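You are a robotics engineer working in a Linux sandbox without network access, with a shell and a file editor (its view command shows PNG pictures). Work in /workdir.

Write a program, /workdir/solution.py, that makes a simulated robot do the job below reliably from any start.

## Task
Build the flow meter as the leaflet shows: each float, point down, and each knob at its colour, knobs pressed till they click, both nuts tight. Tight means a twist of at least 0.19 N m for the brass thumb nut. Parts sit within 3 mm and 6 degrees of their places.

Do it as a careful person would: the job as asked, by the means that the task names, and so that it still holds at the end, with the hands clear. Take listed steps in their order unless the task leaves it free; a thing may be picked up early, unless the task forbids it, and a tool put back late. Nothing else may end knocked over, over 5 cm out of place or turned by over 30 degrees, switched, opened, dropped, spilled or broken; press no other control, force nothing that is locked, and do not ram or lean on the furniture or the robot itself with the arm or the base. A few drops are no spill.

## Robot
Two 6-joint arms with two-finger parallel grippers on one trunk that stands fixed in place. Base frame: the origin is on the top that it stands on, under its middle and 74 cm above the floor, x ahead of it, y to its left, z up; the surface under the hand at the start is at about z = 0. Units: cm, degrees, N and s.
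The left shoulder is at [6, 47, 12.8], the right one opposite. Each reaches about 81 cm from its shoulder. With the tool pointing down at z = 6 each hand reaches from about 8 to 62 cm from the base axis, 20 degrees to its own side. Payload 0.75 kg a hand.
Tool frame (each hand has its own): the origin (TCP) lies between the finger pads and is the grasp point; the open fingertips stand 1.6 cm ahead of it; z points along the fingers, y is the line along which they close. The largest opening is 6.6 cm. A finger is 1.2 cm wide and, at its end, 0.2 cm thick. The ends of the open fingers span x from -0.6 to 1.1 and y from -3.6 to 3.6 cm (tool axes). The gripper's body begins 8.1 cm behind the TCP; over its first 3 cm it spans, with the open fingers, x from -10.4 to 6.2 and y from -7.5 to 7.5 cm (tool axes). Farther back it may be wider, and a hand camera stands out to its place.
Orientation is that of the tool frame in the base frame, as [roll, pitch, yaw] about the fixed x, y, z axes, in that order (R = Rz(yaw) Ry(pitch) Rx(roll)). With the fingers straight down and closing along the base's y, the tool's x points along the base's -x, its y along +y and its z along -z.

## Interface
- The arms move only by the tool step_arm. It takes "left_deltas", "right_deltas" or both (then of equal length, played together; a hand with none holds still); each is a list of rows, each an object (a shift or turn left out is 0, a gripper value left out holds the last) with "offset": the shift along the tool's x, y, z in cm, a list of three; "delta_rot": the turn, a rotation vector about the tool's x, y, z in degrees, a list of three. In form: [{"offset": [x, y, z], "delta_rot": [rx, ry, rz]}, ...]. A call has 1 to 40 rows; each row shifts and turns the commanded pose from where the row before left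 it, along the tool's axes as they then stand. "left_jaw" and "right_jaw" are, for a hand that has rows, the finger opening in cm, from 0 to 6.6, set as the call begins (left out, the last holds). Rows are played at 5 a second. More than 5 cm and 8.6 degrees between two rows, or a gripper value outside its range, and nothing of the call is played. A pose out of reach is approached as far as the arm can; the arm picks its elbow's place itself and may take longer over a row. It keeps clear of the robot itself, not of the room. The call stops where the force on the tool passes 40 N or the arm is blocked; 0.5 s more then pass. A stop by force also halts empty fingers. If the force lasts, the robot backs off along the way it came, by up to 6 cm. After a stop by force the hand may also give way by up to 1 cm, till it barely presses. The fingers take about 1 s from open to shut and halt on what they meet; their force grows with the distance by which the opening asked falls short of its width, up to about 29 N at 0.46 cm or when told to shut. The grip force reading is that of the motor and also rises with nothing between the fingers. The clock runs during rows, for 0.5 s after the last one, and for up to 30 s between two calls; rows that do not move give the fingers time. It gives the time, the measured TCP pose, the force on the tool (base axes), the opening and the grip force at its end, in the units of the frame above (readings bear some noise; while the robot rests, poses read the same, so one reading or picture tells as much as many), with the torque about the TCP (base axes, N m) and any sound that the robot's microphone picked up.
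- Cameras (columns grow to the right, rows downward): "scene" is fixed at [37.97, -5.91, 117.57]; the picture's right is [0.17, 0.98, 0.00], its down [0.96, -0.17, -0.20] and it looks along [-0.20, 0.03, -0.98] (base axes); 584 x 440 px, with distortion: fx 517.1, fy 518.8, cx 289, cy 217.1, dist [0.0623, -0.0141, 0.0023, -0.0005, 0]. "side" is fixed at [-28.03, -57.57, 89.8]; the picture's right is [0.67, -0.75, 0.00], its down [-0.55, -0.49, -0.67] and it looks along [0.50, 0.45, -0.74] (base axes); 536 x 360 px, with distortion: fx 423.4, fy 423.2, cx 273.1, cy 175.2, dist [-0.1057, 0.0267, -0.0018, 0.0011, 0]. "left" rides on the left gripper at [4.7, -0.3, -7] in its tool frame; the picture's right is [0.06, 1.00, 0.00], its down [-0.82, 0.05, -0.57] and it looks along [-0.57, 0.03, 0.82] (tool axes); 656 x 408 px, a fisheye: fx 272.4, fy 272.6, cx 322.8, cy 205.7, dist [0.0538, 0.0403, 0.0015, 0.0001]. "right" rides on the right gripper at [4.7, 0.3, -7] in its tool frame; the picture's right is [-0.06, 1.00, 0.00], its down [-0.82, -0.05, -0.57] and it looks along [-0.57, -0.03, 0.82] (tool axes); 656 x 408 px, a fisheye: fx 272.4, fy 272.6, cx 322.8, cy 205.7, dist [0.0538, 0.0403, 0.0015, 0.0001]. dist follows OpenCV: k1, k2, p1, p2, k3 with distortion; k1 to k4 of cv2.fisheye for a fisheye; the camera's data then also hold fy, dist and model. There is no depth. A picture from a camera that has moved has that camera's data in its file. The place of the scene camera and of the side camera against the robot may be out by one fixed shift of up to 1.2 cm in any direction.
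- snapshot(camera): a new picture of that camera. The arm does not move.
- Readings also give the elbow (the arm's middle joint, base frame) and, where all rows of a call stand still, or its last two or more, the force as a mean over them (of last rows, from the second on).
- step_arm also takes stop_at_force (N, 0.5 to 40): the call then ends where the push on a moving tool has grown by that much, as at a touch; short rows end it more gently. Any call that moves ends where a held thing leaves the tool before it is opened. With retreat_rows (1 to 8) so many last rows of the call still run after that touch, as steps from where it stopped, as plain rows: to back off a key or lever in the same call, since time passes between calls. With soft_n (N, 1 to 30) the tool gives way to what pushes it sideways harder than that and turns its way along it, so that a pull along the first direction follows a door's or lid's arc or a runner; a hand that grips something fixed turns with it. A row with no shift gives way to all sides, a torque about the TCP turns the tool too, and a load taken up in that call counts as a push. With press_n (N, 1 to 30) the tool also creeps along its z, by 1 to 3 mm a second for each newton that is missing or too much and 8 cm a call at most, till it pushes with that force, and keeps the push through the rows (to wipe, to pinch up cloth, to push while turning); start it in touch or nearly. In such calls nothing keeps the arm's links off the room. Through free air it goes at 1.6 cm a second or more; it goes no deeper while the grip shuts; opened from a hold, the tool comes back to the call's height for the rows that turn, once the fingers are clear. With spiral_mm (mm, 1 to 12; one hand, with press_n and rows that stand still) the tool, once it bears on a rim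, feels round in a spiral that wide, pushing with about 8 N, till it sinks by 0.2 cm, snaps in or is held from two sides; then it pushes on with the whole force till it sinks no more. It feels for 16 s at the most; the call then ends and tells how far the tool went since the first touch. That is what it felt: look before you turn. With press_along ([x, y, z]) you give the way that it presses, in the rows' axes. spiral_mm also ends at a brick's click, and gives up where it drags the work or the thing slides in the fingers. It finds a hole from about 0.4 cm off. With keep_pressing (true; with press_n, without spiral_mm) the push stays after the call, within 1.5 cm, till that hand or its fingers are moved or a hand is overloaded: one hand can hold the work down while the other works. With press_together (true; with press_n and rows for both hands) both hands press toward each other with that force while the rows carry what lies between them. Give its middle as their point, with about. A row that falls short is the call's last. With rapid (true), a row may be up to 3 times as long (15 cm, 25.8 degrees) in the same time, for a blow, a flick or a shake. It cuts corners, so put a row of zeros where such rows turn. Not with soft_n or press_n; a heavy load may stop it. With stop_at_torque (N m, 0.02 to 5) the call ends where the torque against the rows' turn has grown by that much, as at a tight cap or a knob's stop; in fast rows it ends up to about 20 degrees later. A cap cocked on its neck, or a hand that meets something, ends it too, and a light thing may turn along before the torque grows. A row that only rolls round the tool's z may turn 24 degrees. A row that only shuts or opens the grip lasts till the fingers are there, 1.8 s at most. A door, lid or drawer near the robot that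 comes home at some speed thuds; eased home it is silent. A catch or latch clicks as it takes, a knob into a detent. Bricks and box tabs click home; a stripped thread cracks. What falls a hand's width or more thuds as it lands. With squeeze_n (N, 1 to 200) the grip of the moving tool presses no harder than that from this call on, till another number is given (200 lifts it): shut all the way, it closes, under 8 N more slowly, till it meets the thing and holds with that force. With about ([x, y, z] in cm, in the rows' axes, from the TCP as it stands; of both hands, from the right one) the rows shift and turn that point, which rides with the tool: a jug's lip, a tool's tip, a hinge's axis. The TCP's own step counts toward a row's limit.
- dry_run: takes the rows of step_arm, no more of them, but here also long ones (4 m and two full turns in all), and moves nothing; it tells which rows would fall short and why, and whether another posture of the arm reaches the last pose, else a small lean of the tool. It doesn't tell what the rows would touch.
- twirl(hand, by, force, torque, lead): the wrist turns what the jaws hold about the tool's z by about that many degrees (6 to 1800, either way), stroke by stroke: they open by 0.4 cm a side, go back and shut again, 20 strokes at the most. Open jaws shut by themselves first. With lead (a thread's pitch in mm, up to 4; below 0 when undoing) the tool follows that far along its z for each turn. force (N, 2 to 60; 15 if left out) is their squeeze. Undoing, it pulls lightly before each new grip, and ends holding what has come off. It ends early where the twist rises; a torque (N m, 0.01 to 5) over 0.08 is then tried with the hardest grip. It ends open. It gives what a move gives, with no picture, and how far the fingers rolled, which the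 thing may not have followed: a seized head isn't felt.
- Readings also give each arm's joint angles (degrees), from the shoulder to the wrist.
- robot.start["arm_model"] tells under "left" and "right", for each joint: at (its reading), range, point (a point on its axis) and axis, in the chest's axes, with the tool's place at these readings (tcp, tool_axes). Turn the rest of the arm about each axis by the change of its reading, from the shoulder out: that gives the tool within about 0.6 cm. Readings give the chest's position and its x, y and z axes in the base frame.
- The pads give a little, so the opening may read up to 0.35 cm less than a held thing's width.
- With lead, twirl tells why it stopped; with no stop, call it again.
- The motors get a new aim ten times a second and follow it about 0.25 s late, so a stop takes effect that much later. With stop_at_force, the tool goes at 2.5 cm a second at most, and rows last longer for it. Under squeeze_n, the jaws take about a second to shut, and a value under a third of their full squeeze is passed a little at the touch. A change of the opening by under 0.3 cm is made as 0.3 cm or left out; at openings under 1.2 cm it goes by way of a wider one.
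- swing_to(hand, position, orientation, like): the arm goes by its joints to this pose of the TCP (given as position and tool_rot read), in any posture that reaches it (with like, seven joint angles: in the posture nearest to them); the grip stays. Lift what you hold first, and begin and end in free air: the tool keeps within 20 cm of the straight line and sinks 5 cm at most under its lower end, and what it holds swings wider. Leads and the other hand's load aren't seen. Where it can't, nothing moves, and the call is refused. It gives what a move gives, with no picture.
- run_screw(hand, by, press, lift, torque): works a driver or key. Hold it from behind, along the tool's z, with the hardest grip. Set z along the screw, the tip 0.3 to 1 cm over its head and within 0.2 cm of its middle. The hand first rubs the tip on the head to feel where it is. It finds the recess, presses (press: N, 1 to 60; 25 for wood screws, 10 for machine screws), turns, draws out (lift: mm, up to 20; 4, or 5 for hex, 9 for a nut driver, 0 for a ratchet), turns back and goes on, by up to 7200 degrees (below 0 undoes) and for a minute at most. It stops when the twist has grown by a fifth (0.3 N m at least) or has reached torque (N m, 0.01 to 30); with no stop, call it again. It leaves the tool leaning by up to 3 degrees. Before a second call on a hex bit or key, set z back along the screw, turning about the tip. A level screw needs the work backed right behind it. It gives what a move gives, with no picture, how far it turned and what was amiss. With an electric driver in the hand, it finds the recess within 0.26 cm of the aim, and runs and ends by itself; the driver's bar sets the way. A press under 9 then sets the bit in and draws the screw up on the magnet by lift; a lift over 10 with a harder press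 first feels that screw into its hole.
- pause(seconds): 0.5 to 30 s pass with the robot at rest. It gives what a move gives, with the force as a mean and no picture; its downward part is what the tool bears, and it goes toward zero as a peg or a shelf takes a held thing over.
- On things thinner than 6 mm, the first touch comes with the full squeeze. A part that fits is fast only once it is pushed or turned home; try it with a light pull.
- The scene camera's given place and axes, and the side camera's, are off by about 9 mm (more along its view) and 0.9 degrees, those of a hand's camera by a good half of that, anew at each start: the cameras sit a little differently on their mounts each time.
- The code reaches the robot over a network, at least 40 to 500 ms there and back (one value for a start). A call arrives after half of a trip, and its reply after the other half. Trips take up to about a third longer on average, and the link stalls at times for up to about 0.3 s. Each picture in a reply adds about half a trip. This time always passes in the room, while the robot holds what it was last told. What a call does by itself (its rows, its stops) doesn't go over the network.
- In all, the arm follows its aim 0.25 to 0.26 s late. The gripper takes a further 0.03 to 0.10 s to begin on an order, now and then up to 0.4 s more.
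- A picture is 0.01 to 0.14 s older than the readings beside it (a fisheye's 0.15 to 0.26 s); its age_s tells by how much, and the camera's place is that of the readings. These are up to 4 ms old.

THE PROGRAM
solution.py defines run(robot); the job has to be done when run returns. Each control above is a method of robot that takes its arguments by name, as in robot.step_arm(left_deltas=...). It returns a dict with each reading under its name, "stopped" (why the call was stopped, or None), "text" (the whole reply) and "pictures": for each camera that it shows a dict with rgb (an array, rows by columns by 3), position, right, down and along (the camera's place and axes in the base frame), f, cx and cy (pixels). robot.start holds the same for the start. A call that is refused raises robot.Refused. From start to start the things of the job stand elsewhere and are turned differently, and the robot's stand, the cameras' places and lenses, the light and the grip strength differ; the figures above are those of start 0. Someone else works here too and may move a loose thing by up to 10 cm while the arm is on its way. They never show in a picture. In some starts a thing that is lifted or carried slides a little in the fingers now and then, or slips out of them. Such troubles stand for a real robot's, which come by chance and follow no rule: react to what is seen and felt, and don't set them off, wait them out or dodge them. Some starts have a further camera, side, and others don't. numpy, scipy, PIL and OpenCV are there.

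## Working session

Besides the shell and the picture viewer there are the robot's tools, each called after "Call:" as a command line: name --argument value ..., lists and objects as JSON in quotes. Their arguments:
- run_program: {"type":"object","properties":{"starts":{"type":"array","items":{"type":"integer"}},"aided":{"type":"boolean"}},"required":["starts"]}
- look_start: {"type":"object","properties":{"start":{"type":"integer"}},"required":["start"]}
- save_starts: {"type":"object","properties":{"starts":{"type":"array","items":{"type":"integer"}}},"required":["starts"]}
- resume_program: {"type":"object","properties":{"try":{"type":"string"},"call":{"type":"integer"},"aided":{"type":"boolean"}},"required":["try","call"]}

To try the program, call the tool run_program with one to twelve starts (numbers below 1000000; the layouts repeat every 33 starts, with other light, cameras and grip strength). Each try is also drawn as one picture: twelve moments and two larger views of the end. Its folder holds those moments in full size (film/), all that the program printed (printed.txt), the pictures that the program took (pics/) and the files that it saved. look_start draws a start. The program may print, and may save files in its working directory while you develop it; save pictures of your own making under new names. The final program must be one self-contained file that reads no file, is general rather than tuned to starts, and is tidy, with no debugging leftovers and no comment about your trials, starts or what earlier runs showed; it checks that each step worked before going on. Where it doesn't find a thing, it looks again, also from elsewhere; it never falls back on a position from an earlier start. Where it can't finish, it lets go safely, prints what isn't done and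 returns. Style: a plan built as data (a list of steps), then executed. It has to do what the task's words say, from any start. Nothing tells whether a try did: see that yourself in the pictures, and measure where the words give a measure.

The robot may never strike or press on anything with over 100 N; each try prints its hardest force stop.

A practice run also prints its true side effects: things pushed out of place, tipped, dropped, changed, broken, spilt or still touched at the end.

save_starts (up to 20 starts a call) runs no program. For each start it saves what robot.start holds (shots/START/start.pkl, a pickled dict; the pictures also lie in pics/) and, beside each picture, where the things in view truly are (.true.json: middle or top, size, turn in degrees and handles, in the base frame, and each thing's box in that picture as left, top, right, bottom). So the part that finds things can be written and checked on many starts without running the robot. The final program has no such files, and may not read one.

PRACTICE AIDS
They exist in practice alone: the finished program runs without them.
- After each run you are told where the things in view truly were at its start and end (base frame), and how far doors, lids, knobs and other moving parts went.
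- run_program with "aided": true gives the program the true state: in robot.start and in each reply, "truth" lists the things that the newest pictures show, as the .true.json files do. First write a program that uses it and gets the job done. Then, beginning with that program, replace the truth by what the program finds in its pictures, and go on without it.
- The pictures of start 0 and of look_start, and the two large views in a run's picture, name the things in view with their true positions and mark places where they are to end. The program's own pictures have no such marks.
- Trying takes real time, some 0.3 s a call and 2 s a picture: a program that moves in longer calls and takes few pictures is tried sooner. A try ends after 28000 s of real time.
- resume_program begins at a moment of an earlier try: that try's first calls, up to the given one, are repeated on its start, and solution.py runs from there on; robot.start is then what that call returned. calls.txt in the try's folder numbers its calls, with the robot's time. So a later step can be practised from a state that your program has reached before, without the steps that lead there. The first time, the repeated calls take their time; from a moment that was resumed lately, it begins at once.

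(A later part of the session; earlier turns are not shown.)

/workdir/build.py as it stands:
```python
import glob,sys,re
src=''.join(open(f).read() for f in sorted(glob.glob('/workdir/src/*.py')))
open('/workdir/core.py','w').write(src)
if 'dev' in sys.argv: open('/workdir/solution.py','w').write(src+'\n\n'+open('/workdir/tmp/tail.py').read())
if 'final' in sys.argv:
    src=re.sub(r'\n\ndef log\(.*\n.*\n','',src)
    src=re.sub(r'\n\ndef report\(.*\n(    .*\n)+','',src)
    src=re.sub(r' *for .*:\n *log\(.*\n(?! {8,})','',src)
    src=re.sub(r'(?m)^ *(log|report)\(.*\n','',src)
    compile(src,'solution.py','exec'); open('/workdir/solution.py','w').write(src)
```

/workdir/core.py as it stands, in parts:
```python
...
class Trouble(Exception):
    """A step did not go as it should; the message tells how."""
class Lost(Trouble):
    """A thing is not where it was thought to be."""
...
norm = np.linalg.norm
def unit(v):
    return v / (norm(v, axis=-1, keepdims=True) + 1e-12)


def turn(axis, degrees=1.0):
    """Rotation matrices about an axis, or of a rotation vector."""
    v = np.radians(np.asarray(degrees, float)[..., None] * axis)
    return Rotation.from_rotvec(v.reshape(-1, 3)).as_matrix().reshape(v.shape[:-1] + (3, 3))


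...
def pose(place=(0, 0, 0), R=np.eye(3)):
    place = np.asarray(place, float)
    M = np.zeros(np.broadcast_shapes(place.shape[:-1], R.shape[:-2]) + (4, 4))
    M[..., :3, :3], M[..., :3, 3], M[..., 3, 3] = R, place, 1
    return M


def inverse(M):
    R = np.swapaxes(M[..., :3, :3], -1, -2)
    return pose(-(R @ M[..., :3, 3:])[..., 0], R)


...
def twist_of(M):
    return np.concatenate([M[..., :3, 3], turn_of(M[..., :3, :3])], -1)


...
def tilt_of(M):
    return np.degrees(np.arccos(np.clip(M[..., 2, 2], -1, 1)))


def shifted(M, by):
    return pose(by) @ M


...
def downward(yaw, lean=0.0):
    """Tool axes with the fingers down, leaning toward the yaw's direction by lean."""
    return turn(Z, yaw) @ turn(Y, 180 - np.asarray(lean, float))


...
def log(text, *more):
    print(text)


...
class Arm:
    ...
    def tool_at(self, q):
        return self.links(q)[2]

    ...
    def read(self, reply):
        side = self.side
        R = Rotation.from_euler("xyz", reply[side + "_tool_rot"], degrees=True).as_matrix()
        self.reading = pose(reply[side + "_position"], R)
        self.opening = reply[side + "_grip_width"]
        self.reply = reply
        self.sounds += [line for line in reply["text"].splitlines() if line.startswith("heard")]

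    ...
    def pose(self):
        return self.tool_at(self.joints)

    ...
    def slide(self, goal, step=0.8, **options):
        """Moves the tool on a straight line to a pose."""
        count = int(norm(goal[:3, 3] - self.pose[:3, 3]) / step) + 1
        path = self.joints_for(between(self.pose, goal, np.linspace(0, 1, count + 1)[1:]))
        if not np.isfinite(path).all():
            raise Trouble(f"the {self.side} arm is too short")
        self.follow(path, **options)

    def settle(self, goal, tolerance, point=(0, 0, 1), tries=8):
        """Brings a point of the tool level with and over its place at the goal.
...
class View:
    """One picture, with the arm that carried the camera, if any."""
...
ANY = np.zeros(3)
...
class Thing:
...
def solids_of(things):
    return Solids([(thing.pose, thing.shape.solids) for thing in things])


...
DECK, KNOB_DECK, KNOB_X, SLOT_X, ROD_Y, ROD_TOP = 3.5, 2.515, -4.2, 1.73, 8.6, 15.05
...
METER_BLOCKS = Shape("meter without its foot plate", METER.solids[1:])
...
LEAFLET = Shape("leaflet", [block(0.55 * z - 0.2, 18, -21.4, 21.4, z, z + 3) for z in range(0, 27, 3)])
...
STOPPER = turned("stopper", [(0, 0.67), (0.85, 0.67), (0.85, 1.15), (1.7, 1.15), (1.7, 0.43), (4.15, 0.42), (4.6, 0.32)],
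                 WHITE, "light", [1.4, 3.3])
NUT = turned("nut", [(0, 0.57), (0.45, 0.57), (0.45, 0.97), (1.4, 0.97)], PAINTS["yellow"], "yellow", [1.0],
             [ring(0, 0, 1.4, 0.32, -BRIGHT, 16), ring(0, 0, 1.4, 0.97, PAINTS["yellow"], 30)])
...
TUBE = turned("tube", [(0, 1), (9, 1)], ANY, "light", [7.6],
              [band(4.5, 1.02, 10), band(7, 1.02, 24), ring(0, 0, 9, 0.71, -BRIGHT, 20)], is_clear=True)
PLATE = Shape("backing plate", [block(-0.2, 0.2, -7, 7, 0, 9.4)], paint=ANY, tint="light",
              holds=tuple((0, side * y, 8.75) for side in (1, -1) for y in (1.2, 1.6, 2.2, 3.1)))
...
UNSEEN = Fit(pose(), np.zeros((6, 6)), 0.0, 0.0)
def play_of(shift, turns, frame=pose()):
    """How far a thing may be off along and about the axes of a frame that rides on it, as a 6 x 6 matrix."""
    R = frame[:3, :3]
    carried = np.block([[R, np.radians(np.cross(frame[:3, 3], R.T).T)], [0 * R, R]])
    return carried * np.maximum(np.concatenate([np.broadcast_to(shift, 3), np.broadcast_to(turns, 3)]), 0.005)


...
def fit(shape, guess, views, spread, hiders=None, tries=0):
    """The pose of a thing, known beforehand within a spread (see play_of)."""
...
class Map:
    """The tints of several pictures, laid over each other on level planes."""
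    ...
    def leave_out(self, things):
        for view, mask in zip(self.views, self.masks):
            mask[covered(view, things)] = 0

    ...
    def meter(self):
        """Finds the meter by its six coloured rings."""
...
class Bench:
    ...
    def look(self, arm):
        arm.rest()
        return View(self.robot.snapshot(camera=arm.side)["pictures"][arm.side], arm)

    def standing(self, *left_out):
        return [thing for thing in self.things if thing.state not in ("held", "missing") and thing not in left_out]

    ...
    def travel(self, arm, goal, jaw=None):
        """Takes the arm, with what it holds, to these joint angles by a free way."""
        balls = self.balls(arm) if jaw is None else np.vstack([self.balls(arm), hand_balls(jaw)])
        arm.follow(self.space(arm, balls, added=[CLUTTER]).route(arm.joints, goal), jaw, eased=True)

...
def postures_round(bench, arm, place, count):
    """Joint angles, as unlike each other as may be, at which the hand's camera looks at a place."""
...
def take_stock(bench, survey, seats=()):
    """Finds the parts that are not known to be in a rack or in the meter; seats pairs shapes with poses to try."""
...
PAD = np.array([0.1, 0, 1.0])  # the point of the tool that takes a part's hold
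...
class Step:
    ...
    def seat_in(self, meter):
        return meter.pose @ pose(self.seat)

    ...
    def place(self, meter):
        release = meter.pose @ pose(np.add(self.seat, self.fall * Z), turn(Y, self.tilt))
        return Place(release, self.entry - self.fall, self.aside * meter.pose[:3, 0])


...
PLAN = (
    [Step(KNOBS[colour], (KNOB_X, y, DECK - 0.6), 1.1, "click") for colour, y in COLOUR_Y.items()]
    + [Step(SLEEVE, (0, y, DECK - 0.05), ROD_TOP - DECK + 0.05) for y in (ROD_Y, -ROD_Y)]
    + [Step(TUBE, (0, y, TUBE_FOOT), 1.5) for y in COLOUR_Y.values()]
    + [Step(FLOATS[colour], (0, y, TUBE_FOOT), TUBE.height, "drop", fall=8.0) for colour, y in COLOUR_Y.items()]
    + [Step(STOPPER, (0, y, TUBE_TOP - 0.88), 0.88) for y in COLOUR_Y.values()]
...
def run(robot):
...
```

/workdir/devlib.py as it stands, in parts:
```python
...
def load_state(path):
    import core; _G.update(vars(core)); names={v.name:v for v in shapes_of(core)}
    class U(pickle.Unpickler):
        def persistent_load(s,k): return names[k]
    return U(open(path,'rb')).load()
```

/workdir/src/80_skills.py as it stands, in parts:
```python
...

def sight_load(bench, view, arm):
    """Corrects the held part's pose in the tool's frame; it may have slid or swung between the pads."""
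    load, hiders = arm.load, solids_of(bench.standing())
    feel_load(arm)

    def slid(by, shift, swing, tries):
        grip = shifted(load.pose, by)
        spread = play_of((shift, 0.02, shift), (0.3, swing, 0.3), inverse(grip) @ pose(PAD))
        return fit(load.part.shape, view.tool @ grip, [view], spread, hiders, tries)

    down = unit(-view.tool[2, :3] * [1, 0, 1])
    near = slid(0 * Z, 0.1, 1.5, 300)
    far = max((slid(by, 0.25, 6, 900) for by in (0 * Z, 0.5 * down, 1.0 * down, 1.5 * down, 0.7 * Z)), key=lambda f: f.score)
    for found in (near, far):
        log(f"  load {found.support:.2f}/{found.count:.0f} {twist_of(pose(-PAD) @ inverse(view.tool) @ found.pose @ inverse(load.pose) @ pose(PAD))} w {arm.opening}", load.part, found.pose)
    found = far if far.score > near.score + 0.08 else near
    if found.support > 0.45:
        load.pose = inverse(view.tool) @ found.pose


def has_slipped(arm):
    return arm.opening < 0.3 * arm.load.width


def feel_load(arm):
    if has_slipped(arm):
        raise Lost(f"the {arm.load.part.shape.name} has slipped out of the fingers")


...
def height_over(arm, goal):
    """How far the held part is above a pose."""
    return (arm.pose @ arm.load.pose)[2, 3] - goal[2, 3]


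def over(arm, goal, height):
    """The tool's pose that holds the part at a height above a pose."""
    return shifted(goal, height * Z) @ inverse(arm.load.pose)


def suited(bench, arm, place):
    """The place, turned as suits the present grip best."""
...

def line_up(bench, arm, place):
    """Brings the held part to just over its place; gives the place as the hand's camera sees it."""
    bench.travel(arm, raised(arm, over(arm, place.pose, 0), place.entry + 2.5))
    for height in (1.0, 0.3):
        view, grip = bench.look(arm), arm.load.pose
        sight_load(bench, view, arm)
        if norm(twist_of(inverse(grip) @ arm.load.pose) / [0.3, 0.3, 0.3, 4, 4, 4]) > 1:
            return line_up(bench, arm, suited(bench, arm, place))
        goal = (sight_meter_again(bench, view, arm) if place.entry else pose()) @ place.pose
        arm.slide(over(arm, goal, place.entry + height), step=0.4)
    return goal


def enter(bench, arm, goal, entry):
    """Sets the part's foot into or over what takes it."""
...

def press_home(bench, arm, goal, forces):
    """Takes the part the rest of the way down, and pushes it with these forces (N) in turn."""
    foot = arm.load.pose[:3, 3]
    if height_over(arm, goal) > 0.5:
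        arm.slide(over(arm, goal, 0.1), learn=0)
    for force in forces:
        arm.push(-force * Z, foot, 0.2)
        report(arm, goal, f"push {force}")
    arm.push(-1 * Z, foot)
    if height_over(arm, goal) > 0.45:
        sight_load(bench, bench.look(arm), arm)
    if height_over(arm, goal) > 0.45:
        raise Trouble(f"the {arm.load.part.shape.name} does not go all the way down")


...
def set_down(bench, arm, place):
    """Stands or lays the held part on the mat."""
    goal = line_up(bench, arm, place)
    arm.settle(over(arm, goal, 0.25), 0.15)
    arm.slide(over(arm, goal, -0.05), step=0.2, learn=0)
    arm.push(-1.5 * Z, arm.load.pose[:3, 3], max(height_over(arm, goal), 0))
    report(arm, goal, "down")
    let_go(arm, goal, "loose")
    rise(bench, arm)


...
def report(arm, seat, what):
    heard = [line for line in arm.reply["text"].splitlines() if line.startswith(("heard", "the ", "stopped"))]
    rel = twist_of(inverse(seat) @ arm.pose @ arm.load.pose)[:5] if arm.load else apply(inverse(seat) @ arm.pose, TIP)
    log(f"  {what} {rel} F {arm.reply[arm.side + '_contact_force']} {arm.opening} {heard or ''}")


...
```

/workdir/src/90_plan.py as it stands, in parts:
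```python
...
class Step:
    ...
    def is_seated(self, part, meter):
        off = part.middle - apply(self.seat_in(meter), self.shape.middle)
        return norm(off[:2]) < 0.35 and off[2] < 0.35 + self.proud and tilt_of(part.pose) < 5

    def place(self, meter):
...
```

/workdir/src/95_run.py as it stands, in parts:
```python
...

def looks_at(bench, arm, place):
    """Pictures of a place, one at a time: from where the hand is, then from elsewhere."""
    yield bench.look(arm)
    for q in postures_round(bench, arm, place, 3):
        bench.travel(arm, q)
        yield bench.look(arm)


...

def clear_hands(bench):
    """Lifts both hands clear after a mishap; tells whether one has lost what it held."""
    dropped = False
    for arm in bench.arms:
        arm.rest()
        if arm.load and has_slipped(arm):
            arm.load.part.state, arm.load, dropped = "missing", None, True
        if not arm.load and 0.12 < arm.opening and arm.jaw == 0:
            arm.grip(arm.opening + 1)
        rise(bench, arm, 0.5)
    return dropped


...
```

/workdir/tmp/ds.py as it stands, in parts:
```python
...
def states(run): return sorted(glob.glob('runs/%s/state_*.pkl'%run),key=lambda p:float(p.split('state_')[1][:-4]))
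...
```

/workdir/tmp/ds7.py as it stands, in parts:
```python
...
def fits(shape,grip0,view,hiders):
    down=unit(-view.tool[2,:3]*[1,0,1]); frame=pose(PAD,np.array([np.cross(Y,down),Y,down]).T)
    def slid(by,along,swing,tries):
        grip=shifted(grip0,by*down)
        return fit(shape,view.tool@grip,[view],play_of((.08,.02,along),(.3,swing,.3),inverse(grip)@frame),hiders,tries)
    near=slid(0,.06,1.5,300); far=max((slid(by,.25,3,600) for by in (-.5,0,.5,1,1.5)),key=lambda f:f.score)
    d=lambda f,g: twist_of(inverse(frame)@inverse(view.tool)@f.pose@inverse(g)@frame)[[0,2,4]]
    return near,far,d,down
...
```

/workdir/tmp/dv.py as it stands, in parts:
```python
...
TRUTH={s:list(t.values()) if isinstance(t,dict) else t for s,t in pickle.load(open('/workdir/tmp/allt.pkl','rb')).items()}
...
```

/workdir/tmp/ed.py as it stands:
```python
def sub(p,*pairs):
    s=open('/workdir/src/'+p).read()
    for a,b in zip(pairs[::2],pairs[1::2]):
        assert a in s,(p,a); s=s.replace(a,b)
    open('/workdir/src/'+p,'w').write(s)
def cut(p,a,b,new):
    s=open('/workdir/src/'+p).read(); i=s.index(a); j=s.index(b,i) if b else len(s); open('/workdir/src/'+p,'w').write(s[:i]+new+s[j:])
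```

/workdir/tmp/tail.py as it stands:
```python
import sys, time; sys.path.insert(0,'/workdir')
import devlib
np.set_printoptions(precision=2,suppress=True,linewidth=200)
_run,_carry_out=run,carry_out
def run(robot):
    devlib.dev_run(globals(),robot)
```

View /workdir/tmp/o.png

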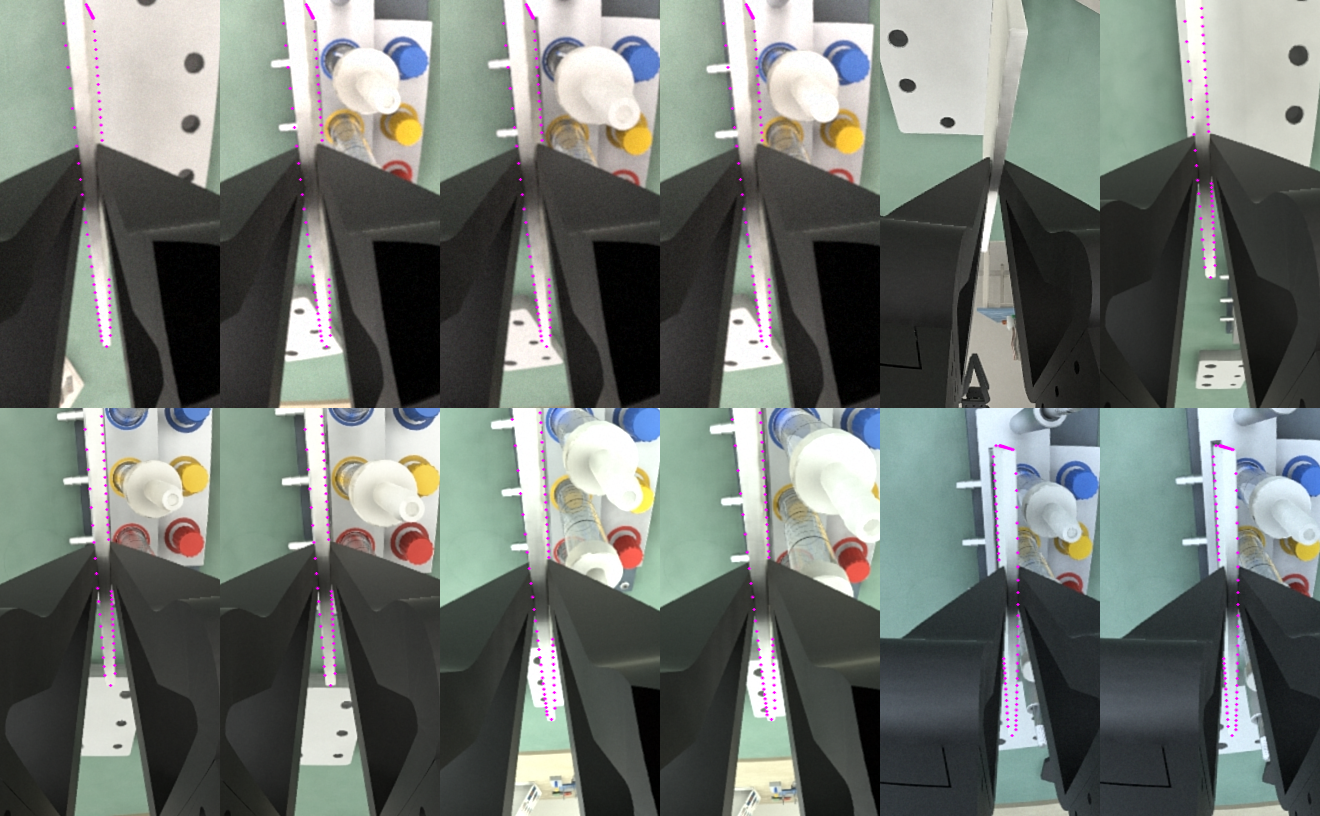

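```bash
cd /workdir
cat > tmp/e1.py <<'E'
from ed import *
cut('80_skills.py','def sight_load','def has_slipped','''def sight_load(bench, view, arm):
    """Corrects the held part's pose in the tool's frame; it may have slid down or swung between the pads."""
    load, hiders = arm.load, solids_of(bench.standing())
    feel_load(arm)
    down = unit(-view.tool[2, :3] * [1, 0, 1])
    plumb = pose(PAD, np.array([np.cross(Y, down), Y, down]).T)

    def fitted(slid, across, along, swing, tries):
        grip = shifted(load.pose, slid * down)
        spread = play_of((across, 0.04, along), (0.3, swing, 0.3), inverse(grip) @ plumb)
        return fit(load.part.shape, view.tool @ grip, [view], spread, hiders, tries)

    if load.part.shape is PLATE:  # seen edge on, it shows neither slide nor swing
        near = far = fitted(0, 0, 0, 0, 100)
    else:
        near = fitted(0, 0.08, 0.06, 1.5, 300)
        far = max((fitted(slid, 0.08, 0.25, 3, 600) for slid in (-0.5, 0, 0.5, 1, 1.5)), key=lambda f: f.score)
    for found in (near, far):
        log(f"  load {found.support:.2f}/{found.count:.0f} {twist_of(inverse(view.tool @ plumb) @ found.pose @ inverse(load.pose) @ plumb)} w {arm.opening}", load.part, found.pose)
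    found = far if far.score > near.score + 0.1 else near
    if found.support > 0.45:
        load.pose = inverse(view.tool) @ found.pose


''')
sub('80_skills.py','''def line_up(bench, arm, place):
    """Brings the held part to just over its place; gives the place as the hand's camera sees it."""''','''def line_up(bench, arm, place, heights=(1.0, 0.3)):
    """Brings the held part down over its place by stages; gives the place as the hand's camera sees it."""''',
'    for height in (1.0, 0.3):\n','    for height in heights:\n',
'return line_up(bench, arm, suited(bench, arm, place))','return line_up(bench, arm, suited(bench, arm, place), heights)',
'''    if height_over(arm, goal) > 0.45:
        sight_load(bench, bench.look(arm), arm)
    if height_over(arm, goal) > 0.45:
        raise Trouble(f"the {arm.load.part.shape.name} does not go all the way down")
''','''    if abs(height_over(arm, goal)) > 0.45:
        sight_load(bench, bench.look(arm), arm)
    if abs(height_over(arm, goal)) > 0.45:
        raise Trouble(f"the {arm.load.part.shape.name} does not come to rest on its seat")
''',
'''def press_home(''','''def level_by_touch(arm, standing):
    """Stands the held plate on the deck, which swings it level between the pads and shows how low it hangs."""
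    arm.slide(over(arm, standing, -0.5), step=0.3, learn=0)
    report(arm, standing, "touch")
    feel_load(arm)
    along = (arm.pose @ arm.load.pose)[:3, 1]
    swing = np.degrees(np.arcsin(along[2])) * np.sign(np.cross(along, arm.pose[:3, 1])[2])
    arm.load.pose = pose(PAD, turn(Y, swing)) @ pose(-PAD) @ arm.load.pose
    arm.load.pose = shifted(arm.load.pose, -max(height_over(arm, standing), -0.1) * arm.pose[2, :3] * [1, 0, 1])


def slot_in(bench, arm, goal, entry):
    """Works the plate into its slot: one corner goes in first and finds the slot's end, and then the other fits."""
    back, along = bench.meter.pose[:3, :2].T
    behind = shifted(goal, 0.75 * back + entry * Z)
    arm.slide(over(arm, behind, 1.3))
    for miss in (0, 0.15, -0.15, 0.3, -0.3):
        level_by_touch(arm, behind)
        arm.slide(over(arm, behind, 0.7))
        slanted = pose(goal[:3, 3] + miss * back + 0.3 * along, turn(back, 2.5) @ goal[:3, :3])
        arm.settle(over(arm, slanted, entry + 0.6), 0.06, arm.load.pose[:3, 3])
        report(arm, goal, "settled")
        for where, height in ((slanted, entry - 0.3), (shifted(slanted, -0.7 * along), entry - 0.3),
                              (shifted(goal, -0.3 * along), -0.1)):
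            arm.slide(over(arm, where, height), step=0.3, learn=0)
            report(arm, goal, "slot")
        if height_over(arm, goal) < entry / 2:
            return
        arm.slide(over(arm, goal, entry + 0.9), learn=0)
        arm.slide(over(arm, behind, 0.9))
    raise Trouble("the backing plate does not go into its slot")


def press_home(''',
'''    goal = line_up(bench, arm, place)
    enter(bench, arm, goal, place.entry)
''','''    if step.shape is PLATE:
        goal = line_up(bench, arm, place, [1.6])
        slot_in(bench, arm, goal, place.entry)
    else:
        goal = line_up(bench, arm, place)
        enter(bench, arm, goal, place.entry)
''')
E
cd tmp && python3 e1.py && cd .. && python3 build.py && cat > tmp/t1.py <<'E'
from dv import *
# check sign of swing in level_by_touch
class A: pass
for yaw in (90,-90):
  for flip in (0,180):
    tool=pose((30,0,12),downward(yaw,20)); plate=pose((30,2,3),turn(X,3)@turn(Z,flip)); g=inverse(tool)@plate
    along=(tool@g)[:3,1]; swing=np.degrees(np.arcsin(along[2]))*np.sign(np.cross(along,tool[:3,1])[2])
    g=pose(PAD,turn(Y,swing))@pose(-PAD)@g
    print(tilt_of(tool@g))
E
python3 tmp/t1.py
```

```text
1.9090959104164224e-06
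1.9090959104164224e-06
1.9090959104164224e-06
1.9090959104164224e-06
```

```bash
cd /workdir && ls runs | tr '\n' ' '; nproc; cat > tmp/rg.py <<'E'
# finder regression: python3 tmp/rg.py "exec" runs...
from ds import *
from multiprocessing import Pool
core.log=lambda *a: None
exec(sys.argv[1])
def one(run):
    S=states(run)
    if not S: return run+' no state'
    bench,k,n=load_state(S[0]); st,calls=load('runs/'+run); arms={a.side:a for a in bench.arms}; V=[]
    for i,(nm,kw,r) in enumerate(calls[:n]):
        if isinstance(r,str): continue
        if nm=='snapshot': V.append(View(r['pictures'][kw['camera']],arms[kw['camera']]))
        elif 'left_position' in r:
            for a in arms.values(): a.read(r)
    sv=Map(V); sv.leave_out([Thing(METER_BLOCKS,bench.meter.pose),*(t for t in bench.things if t.shape is LEAFLET)])
    sup={}; fp=core.find_parts
    def fp2(*a):
        r=fp(*a); sup.update({id(t.pose):f.support for t,f in r}); return r
    core.find_parts=fp2; t0=time.time(); take_stock(bench,sv); core.find_parts=fp
    m=bench.meter.pose[:3,3]; off=(m-np.array([round((m[0]-2)/5)*5+2,round(m[1]/5)*5,0]))*[1,1,0]
    T=TRUTH[int(run.split('start')[1])%33]; out=[]
    for p in bench.things:
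        if p.state=='missing': out.append(p.shape.name+' MISSING')
        if p.state!='loose': continue
        if p.shape is NUT: out.append('nut %.2f'%sup[id(p.pose)]); continue
        C=[t for t in T if all(x in t['name'] for x in p.shape.name.split()) and 'holder' not in t['name']]
        e=min(norm(p.middle-off-t['centre']) for t in C) if C else -1
        if e>.3 or e<0 or p.shape is STOPPER or sup.get(id(p.pose),1)<.7: out.append('%s e%.2f s%.2f t%.0f'%(p.shape.name,e,sup.get(id(p.pose),0),tilt_of(p.pose)))
    return '%s %.0fs: '%(run,time.time()-t0)+', '.join(out)
if __name__=='__main__':
    with Pool(4) as p:
        for r in p.imap(one,sys.argv[2:]): print(r)
E
R=$(ls runs | grep -E '^02[12]_'); python3 tmp/rg.py "pass" $R; python3 tmp/rg.py "STOPPER.paint=ANY" $R
```

```text
003_start31 004_start0 005_start0 006_start0 007_start0 007_start1 007_start2 007_start3 008_start0 008_start1 009_start1 010_start0 010_start13 010_start23 010_start28 010_start3 010_start4 011_start0 011_start1 011_start2 012_start0 012_start13 012_start19 012_start28 012_start29 012_start3 012_start4 012_start8 013_start0 014_start0 015_start0 016_start0 017_start0 018_start0 019_start0 020_start0 021_start1 021_start5 021_start8 022_start1 022_start10 022_start13 022_start23 022_start3 022_start5 2
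021_start1 11s: yellow knob e0.23 s0.69 t1, stopper e0.20 s0.94 t0, stopper e0.18 s0.83 t0, stopper e0.17 s0.82 t0, nut 0.81, nut 0.81
021_start5 10s: red knob e0.32 s0.86 t0, yellow knob e0.66 s0.92 t0, blue knob e0.53 s0.92 t0, red float e0.50 s0.87 t0, yellow float e0.37 s0.83 t0, blue float e0.67 s0.89 t0, stopper e0.24 s0.86 t0, stopper e0.83 s0.85 t0, stopper e0.68 s0.79 t0, nut 0.81, nut 0.74
021_start8 7s: blue float e0.28 s0.69 t0, stopper e0.30 s0.85 t0, stopper e0.13 s0.83 t0, stopper e0.14 s0.81 t0, nut 0.83, nut 0.77
022_start1 10s: yellow knob e0.31 s0.90 t0, stopper e0.24 s0.92 t0, stopper e0.22 s0.86 t0, stopper e0.16 s0.85 t0, nut 0.82, nut 0.80
022_start10 8s: stopper e0.21 s0.75 t0, stopper e0.09 s0.71 t1, stopper e0.41 s0.68 t0, nut 0.74, nut 0.65
022_start13 9s: yellow float e0.20 s0.68 t0, stopper e0.18 s0.92 t0, stopper e0.14 s0.85 t0, stopper e0.14 s0.84 t0, nut 0.83, nut 0.79
022_start23 9s: stopper e0.21 s0.91 t0, stopper e0.11 s0.80 t1, stopper e0.16 s0.79 t0, nut 0.86, nut 0.76
022_start3 12s: stopper e0.09 s0.88 t0, stopper e0.19 s0.82 t0, stopper e0.22 s0.83 t89, nut 0.81, nut 0.73
022_start5 5s: red knob e0.31 s0.83 t0, yellow knob e0.65 s0.91 t0, blue knob e0.51 s0.92 t0, red float e0.50 s0.87 t0, yellow float e0.34 s0.83 t0, blue float e0.66 s0.90 t0, stopper e0.23 s0.89 t0, stopper e0.68 s0.82 t0, stopper e0.79 s0.79 t0, nut 0.82, nut 0.76
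021_start1 10s: yellow knob e0.23 s0.69 t1, stopper e0.21 s0.94 t0, stopper e0.19 s0.86 t0, stopper e0.17 s0.82 t0, nut 0.81, nut 0.81
021_start5 10s: red knob e0.32 s0.86 t0, yellow knob e0.66 s0.92 t0, blue knob e0.53 s0.92 t0, red float e0.50 s0.87 t0, yellow float e0.37 s0.83 t0, blue float e0.67 s0.89 t0, stopper e0.24 s0.85 t0, stopper e0.83 s0.85 t0, stopper e0.68 s0.79 t0, nut 0.81, nut 0.74
021_start8 10s: blue float e0.28 s0.69 t0, stopper e0.30 s0.86 t0, stopper e0.13 s0.82 t0, stopper e0.14 s0.81 t0, nut 0.83, nut 0.77
022_start1 5s: yellow knob e0.31 s0.90 t0, stopper e0.24 s0.92 t0, stopper e0.22 s0.88 t0, stopper e0.16 s0.86 t0, nut 0.82, nut 0.80
022_start10 8s: stopper e0.21 s0.75 t0, stopper e0.09 s0.71 t1, stopper e0.41 s0.69 t0, nut 0.74, nut 0.65
022_start13 8s: yellow float e0.20 s0.68 t0, stopper e0.18 s0.92 t0, stopper e0.14 s0.84 t0, stopper e0.14 s0.83 t0, nut 0.83, nut 0.79
022_start23 9s: stopper e0.21 s0.91 t0, stopper e0.11 s0.80 t1, stopper e0.13 s0.76 t0, nut 0.86, nut 0.76
022_start3 13s: stopper e0.09 s0.88 t0, stopper e0.19 s0.81 t0, stopper e0.19 s0.78 t95, nut 0.81, nut 0.73
022_start5 5s: red knob e0.31 s0.83 t0, yellow knob e0.65 s0.91 t0, blue knob e0.51 s0.92 t0, red float e0.50 s0.87 t0, yellow float e0.34 s0.83 t0, blue float e0.66 s0.90 t0, stopper e0.23 s0.89 t0, stopper e0.68 s0.82 t0, stopper e0.79 s0.77 t0, nut 0.82, nut 0.76
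```

```bash
cd /workdir && cat > tmp/e2.py <<'E'
from ed import *
sub('80_skills.py','''    plumb = pose(PAD, np.array([np.cross(Y, down), Y, down]).T)
''','''    plumb = pose(PAD, np.array([np.cross(Y, down), Y, down]).T)
    shape = replace(STOPPER, paint=ANY) if load.part.shape is STOPPER else load.part.shape  # dark in the hand's shadow
''','return fit(load.part.shape, view.tool @ grip, [view], spread, hiders, tries)','return fit(shape, view.tool @ grip, [view], spread, hiders, tries)',
'    if load.part.shape is PLATE:  # seen','    if shape is PLATE:  # seen')
E
cd tmp && python3 e2.py && cd .. && python3 build.py && cat > tmp/sc.py <<'E'
from ds import *
import re
from multiprocessing import Pool
def one(run):
    S=[load_state(f) for f in states(run)]; st,calls=load('runs/'+run); bench=S[0][0]; arms={a.side:a for a in bench.arms}
    seats={int(l.split()[0]) for l in open('runs/%s/log.txt'%run) if ' seat ' in l}; out=[]; prev=-9
    for i,(nm,kw,r) in enumerate(calls):
        if isinstance(r,str): continue
        if nm=='snapshot' and i+1 in seats:
            v=View(r['pictures'][kw['camera']],arms[kw['camera']]); b,k,_=[s for s in S if s[2]<=i][-1]; row=[]
            for j in (k,k+1):
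                if j>=len(PLAN): continue
                s=PLAN[j]; h=solids_of([t for t in b.standing() if t.shape is not TUBE and t.state!='loose']+([Thing(PLAN[k].shape,PLAN[k].seat_in(b.meter))] if j>k and PLAN[k].shape is not TUBE else []))
                f=fit(s.shape,s.seat_in(b.meter),[v],play_of((.1,.1,.3),1.5),h,400)
                row.append('%s %.2f/%.0f z%.2f'%(s.shape.name.split()[-1],f.support,f.count,f.pose[2,3]-s.seat_in(b.meter)[2,3]))
            out.append((PLAN[k].shape.name.split()[-1],run,i+1,'+' if i-prev<6 else '',*row)); prev=i
        elif 'left_position' in r:
            for a in arms.values(): a.read(r)
    return out
if __name__=='__main__':
    with Pool(2) as p: R=sum(p.map(one,sys.argv[2:]),[])
    for r in sorted(R):
        if r[0] in sys.argv[1]: print(*r[1:])
E
python3 tmp/sc.py tube,sleeve,plate 022_start1 022_start13 022_start23 022_start3 022_start5 022_start10
```

```text
022_start23 768  plate 0.94/36 z-0.22 bar 0.29/14 z-0.05
022_start3 761  plate 0.79/44 z0.05 bar 0.17/10 z-0.28
022_start1 270  sleeve 0.78/51 z-0.04 sleeve 0.32/16 z0.30
022_start1 305  sleeve 0.84/56 z-0.11 tube 0.00/0 z-2.00
022_start10 253  sleeve 0.80/53 z-0.12 sleeve 0.00/0 z-3.47
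022_start10 287  sleeve 0.64/43 z0.29 tube 0.30/21 z0.22
022_start13 260  sleeve 0.78/51 z-0.06 sleeve 0.00/0 z-3.47
022_start13 298  sleeve 0.75/49 z-0.11 tube 0.00/0 z-2.02
022_start23 337  sleeve 0.75/49 z-0.04 sleeve 0.00/0 z-3.47
022_start23 370  sleeve 0.83/54 z-0.06 tube 0.00/0 z-2.02
022_start3 353  sleeve 0.68/31 z0.01 sleeve 0.00/0 z-3.48
022_start3 382  sleeve 0.87/56 z-0.09 tube 0.00/0 z-2.03
022_start5 264  sleeve 0.77/52 z0.01 sleeve 0.31/4 z0.34
022_start5 305  sleeve 0.87/56 z-0.09 tube 0.00/0 z-2.04
022_start1 341  tube 0.48/68 z-0.04 tube 0.52/4 z-0.05
022_start1 377  tube 0.15/21 z-0.11 tube 0.22/16 z-0.17
022_start1 380 + tube 0.23/34 z0.86 tube 0.09/12 z0.04
022_start1 383 + tube 0.32/46 z-0.17 tube 0.22/31 z-0.31
022_start1 422  tube 0.50/71 z-0.04 float 0.00/0 z0.00
022_start10 319  tube 0.51/73 z-0.04 tube 0.32/15 z-0.36
022_start10 353  tube 0.57/80 z-0.02 tube 0.59/18 z0.10
022_start10 386  tube 0.53/75 z-0.03 float 0.67/5 z-0.06
022_start13 361  tube 0.33/47 z-0.20 tube 0.30/18 z-0.38
022_start13 465  tube 0.22/31 z-0.05 tube 0.24/22 z-0.11
022_start13 468 + tube 0.18/25 z0.08 tube 0.28/31 z-0.36
022_start13 471 + tube 0.32/46 z-0.16 tube 0.26/27 z-0.22
022_start13 597  tube 0.26/36 z-0.33 float 0.00/0 z-2.02
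022_start23 415  tube 0.58/82 z-0.03 tube 0.41/14 z0.01
022_start23 455  tube 0.55/78 z-0.04 tube 0.37/16 z-0.27
022_start23 521  tube 0.53/76 z0.01 float 0.00/0 z-2.02
022_start3 418  tube 0.52/74 z-0.10 tube 0.29/22 z-0.29
022_start3 455  tube 0.52/74 z-0.02 tube 0.19/16 z0.11
022_start3 488  tube 0.53/74 z-0.14 float 0.00/0 z-2.03
022_start5 336  tube 0.35/49 z0.07 tube 0.31/18 z-0.25
022_start5 339 + tube 0.26/36 z0.50 tube 0.19/27 z0.22
022_start5 397  tube 0.57/81 z-0.14 tube 0.23/17 z-0.01
022_start5 461  tube 0.25/35 z-0.17 float 0.00/0 z-2.04
022_start5 464 + tube 0.08/12 z-0.54 float 0.26/6 z0.33
022_start5 467 + tube 0.21/29 z-0.24 float 0.00/0 z0.00
022_start5 470 + tube 0.24/33 z-0.15 float 0.00/0 z-2.04
```

```bash
cd /workdir && python3 tmp/sc.py knob,float,stopper,bar,nut 022_start1 022_start13 022_start23 022_start3 022_start5 022_start10 021_start5 021_start8 | cut -c10- | awk '{printf "%s | ", $0; if (NR%2==0) print ""}'
```

```text
5 633  bar 0.73/74 z0.08 nut 0.00/0 z-13.53 | 8 721  bar 0.69/69 z0.09 nut 0.00/0 z-13.53 | 
3 798  bar 0.67/63 z0.04 nut 0.07/6 z0.15 | 5 419  float 0.57/12 z0.03 float 0.29/3 z0.06 | 
5 446  float 0.73/14 z-0.07 float 0.38/2 z0.02 | 5 471  float 0.73/14 z-0.14 stopper 0.49/8 z-0.49 | 
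8 411  float 0.82/17 z-0.03 float 0.00/0 z-2.03 | 8 519  float 0.60/13 z-0.01 float 0.15/2 z0.41 | 
8 549  float 0.49/10 z0.00 stopper 0.00/0 z-10.15 | 1 448  float 0.55/12 z0.06 float 0.00/0 z0.00 | 
1 476  float 0.85/19 z0.15 float 0.00/0 z-2.00 | 1 507  float 0.68/14 z0.08 stopper 0.29/2 z0.14 | 
10 413  float 0.54/11 z0.05 float 0.66/5 z0.05 | 10 442  float 0.59/12 z0.01 float 0.00/0 z-2.02 | 
10 471  float 0.60/13 z0.12 stopper 0.36/4 z-0.07 | 13 640  float 0.91/16 z-0.20 float 0.00/0 z-2.02 | 
13 677  float 0.00/0 z0.00 float 0.00/0 z-2.02 | 13 680 + float 0.33/7 z0.04 float 0.37/7 z-0.04 | 
13 683 + float 0.00/0 z0.00 float 0.01/0 z0.00 | 13 686 + float 0.00/0 z-2.02 float 0.00/0 z-2.02 | 
23 554  float 0.83/17 z0.15 float 0.21/4 z0.33 | 23 586  float 0.66/14 z0.02 float 0.26/5 z-0.12 | 
23 639  float 0.64/13 z0.10 stopper 0.00/0 z-10.14 | 3 516  float 0.70/14 z0.10 float 0.24/2 z0.05 | 
3 545  float 0.47/9 z0.06 float 0.07/1 z0.02 | 3 576  float 0.57/11 z0.07 stopper 0.42/5 z0.07 | 
5 131  knob 0.84/37 z0.01 knob 0.13/6 z0.06 | 5 174  knob 0.81/36 z0.00 knob 0.05/1 z0.00 | 
5 208  knob 0.86/38 z0.09 sleeve 0.00/0 z-3.48 | 8 138  knob 0.76/33 z0.02 knob 0.27/7 z-1.16 | 
8 170  knob 0.75/33 z-0.02 knob 0.04/1 z0.00 | 8 210  knob 0.80/35 z0.04 sleeve 0.00/0 z-3.48 | 
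1 137  knob 0.77/34 z0.03 knob 0.10/3 z0.10 | 1 177  knob 0.81/36 z0.04 knob 0.04/1 z0.00 | 
1 224  knob 0.72/32 z0.05 sleeve 0.36/12 z0.23 | 10 134  knob 0.83/37 z0.01 knob 0.15/7 z0.08 | 
10 175  knob 0.80/35 z-0.04 knob 0.24/6 z-0.95 | 10 212  knob 0.79/35 z-0.11 sleeve 0.00/0 z-3.47 | 
13 142  knob 0.83/36 z0.02 knob 0.21/6 z-1.08 | 13 178  knob 0.74/33 z0.01 knob 0.17/5 z-1.07 | 
13 223  knob 0.79/35 z0.14 sleeve 0.00/0 z-3.47 | 23 144  knob 0.80/35 z0.06 knob 0.14/6 z-0.40 | 
23 255  knob 0.84/37 z0.18 knob 0.05/1 z0.03 | 23 296  knob 0.83/36 z0.01 sleeve 0.46/20 z0.29 | 
3 207  knob 0.78/34 z-0.05 knob 0.14/6 z0.52 | 3 267  knob 0.78/34 z0.02 knob 0.03/1 z-0.00 | 
3 305  knob 0.71/31 z0.04 sleeve 0.00/0 z-3.48 | 5 134  knob 0.86/38 z-0.00 knob 0.27/7 z-1.17 | 
5 181  knob 0.86/38 z-0.00 knob 0.07/2 z0.00 | 5 222  knob 0.83/37 z0.02 sleeve 0.00/0 z-3.49 | 
5 719  nut 0.83/70 z0.60 nut 0.00/0 z-13.53 | 5 880  nut 0.77/65 z0.60 | 
8 748  nut 0.80/73 z0.54 nut 0.00/0 z-13.53 | 8 896  nut 0.84/72 z0.60 | 
3 824  nut 0.77/70 z0.59 nut 0.00/0 z-13.53 | 3 943  nut 0.77/66 z0.62 | 
5 503  stopper 0.85/49 z0.09 stopper 0.28/10 z0.18 | 5 533  stopper 0.77/52 z0.11 stopper 0.19/9 z-0.40 | 
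5 564  stopper 0.83/47 z0.13 plate 0.25/9 z-0.26 | 8 583  stopper 0.79/46 z0.08 stopper 0.22/8 z0.20 | 
8 614  stopper 0.46/26 z0.28 stopper 0.36/15 z0.04 | 8 641  stopper 0.45/26 z0.06 plate 0.39/12 z-0.12 | 
1 541  stopper 0.85/47 z0.11 stopper 0.01/0 z0.05 | 1 579  stopper 0.11/8 z0.10 stopper 0.16/9 z-0.48 | 
1 582 + stopper 0.02/1 z-0.06 stopper 0.17/12 z0.12 | 1 585 + stopper 0.29/20 z-1.10 stopper 0.26/17 z0.34 | 
1 588 + stopper 0.19/13 z-0.68 stopper 0.26/18 z0.24 | 1 694  stopper 0.08/6 z0.55 stopper 0.14/8 z-0.49 | 
1 697 + stopper 0.04/2 z-0.24 stopper 0.18/12 z0.27 | 1 700 + stopper 0.28/19 z-1.10 stopper 0.38/23 z-0.84 | 
1 703 + stopper 0.20/14 z-0.22 stopper 0.28/20 z0.14 | 10 501  stopper 0.70/36 z0.10 stopper 0.40/11 z0.10 | 
10 539  stopper 0.70/48 z0.22 stopper 0.22/11 z-0.14 | 10 574  stopper 0.74/49 z0.18 plate 0.04/1 z-0.09 | 
23 674  stopper 0.91/47 z0.13 stopper 0.25/12 z0.09 | 23 705  stopper 0.81/43 z0.15 stopper 0.19/9 z-0.05 | 
23 742  stopper 0.92/39 z0.07 plate 0.71/38 z-0.06 | 3 608  stopper 0.75/41 z0.15 stopper 0.21/10 z-0.47 | 
3 640  stopper 0.76/39 z0.12 stopper 0.16/8 z-0.37 | 3 715  stopper 0.46/20 z-0.06 plate 0.54/19 z-0.22 | 
```

```bash
cd /workdir && cat > tmp/e3.py <<'E'
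from ed import *
cut('95_run.py','def looks_at','def clear_hands','''def looks_at(bench, arm, part):
    """Pictures of a placed part, one at a time: from where the hand is, then from the meter's front or back."""
    if part.shape is not PLATE:
        yield bench.look(arm)
    postures = postures_round(bench, arm, part.middle, 8)
    for q in sorted(postures, key=lambda q: -abs((inverse(bench.meter.pose) @ arm.tool_at(q) @ arm.mount)[0, 3] - SLOT_X))[:3]:
        bench.travel(arm, q)
        yield bench.look(arm)


def check_seat(bench, arm, step, part):
    hiders = solids_of([thing for thing in bench.standing(part) if thing.shape is not TUBE])
    spread = play_of((0.1, 0.1, 0.3), 1.5) if part.shape.is_round else play_of((0.1, 0.25, 0.3), (2.5, 1.5, 1))
    best = UNSEEN
    for view in looks_at(bench, arm, part):
        found = fit(part.shape, part.pose, [view], spread, hiders, 600)
        log(f"  seat {found.support:.2f}/{found.count:.0f} {twist_of(inverse(part.pose) @ found.pose)}", part, found.pose)
        if found.support > 0.42 and found.count > 6:
            if step.is_seated(Thing(part.shape, found.pose), bench.meter):
                return
            best = max(best, found, key=lambda f: f.score)
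    if best.count:
        part.pose, part.state = best.pose, "loose"
        raise Trouble(f"the {part.shape.name} does not sit in its place")
    part.state = "missing"
    raise Lost(f"the {part.shape.name} is not to be seen in its place")


''')
sub('90_plan.py','''        return norm(off[:2]) < 0.35 and off[2] < 0.35 + self.proud and tilt_of(part.pose) < 5
''','''        upright = tilt_of(part.pose) < (5 if self.shape.is_round else 3)
        return upright and norm(off[:2]) < 0.35 and off[2] < 0.35 + self.proud
''')
E
cd tmp && python3 e3.py && cd .. && python3 build.py && grep -h -E "TROUBLE|stock tube" runs/022_start{1,5,13}/log.txt | cut -c1-150 | uniq -f2 | head -60
```

```text
 588   990 TROUBLE stopper: the stopper is not to be seen in its place
 802  1420 TROUBLE stopper: the stopper is not where it was
 870  1549 TROUBLE stopper: no stopper is to be seen
 470   768 TROUBLE tube: the tube is not to be seen in its place
 538   891 stock tube missing [31.92  1.19  6.53] tilt 0 | err [ 1.78 -3.12  2.13] tilt 0/90
 538   891 TROUBLE tube: no tube is to be seen
 607  1038 stock tube missing [31.92  1.19  6.53] tilt 0 | err [ 1.78 -3.12  2.13] tilt 0/90
 607  1038 TROUBLE tube: no tube is to be seen
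 676  1181 stock tube missing [31.92  1.19  6.53] tilt 0 | err [ 1.78 -3.12  2.13] tilt 0/90
 676  1181 TROUBLE tube: no tube is to be seen
 745  1324 stock tube loose [34.86  2.57  1.  ] tilt 87 | err [ 0.63 -4.74 -3.4 ] tilt 87/90
 745  1324 TROUBLE tube: no hand can take the tube to its place
 383   693 TROUBLE tube: something is in the left hand's way
 556   972 TROUBLE tube: the tube does not go in
 686  1156 TROUBLE yellow float: the yellow float is not to be seen in its place
 754  1284 TROUBLE yellow float: no yellow float is to be seen
```

```bash
cd /workdir && python3 build.py dev && df -h /workdir | tail -1 && du -sh runs
```

```text
/dev/vda        252G  5.8G   76G   8% /
2.9G	runs
```

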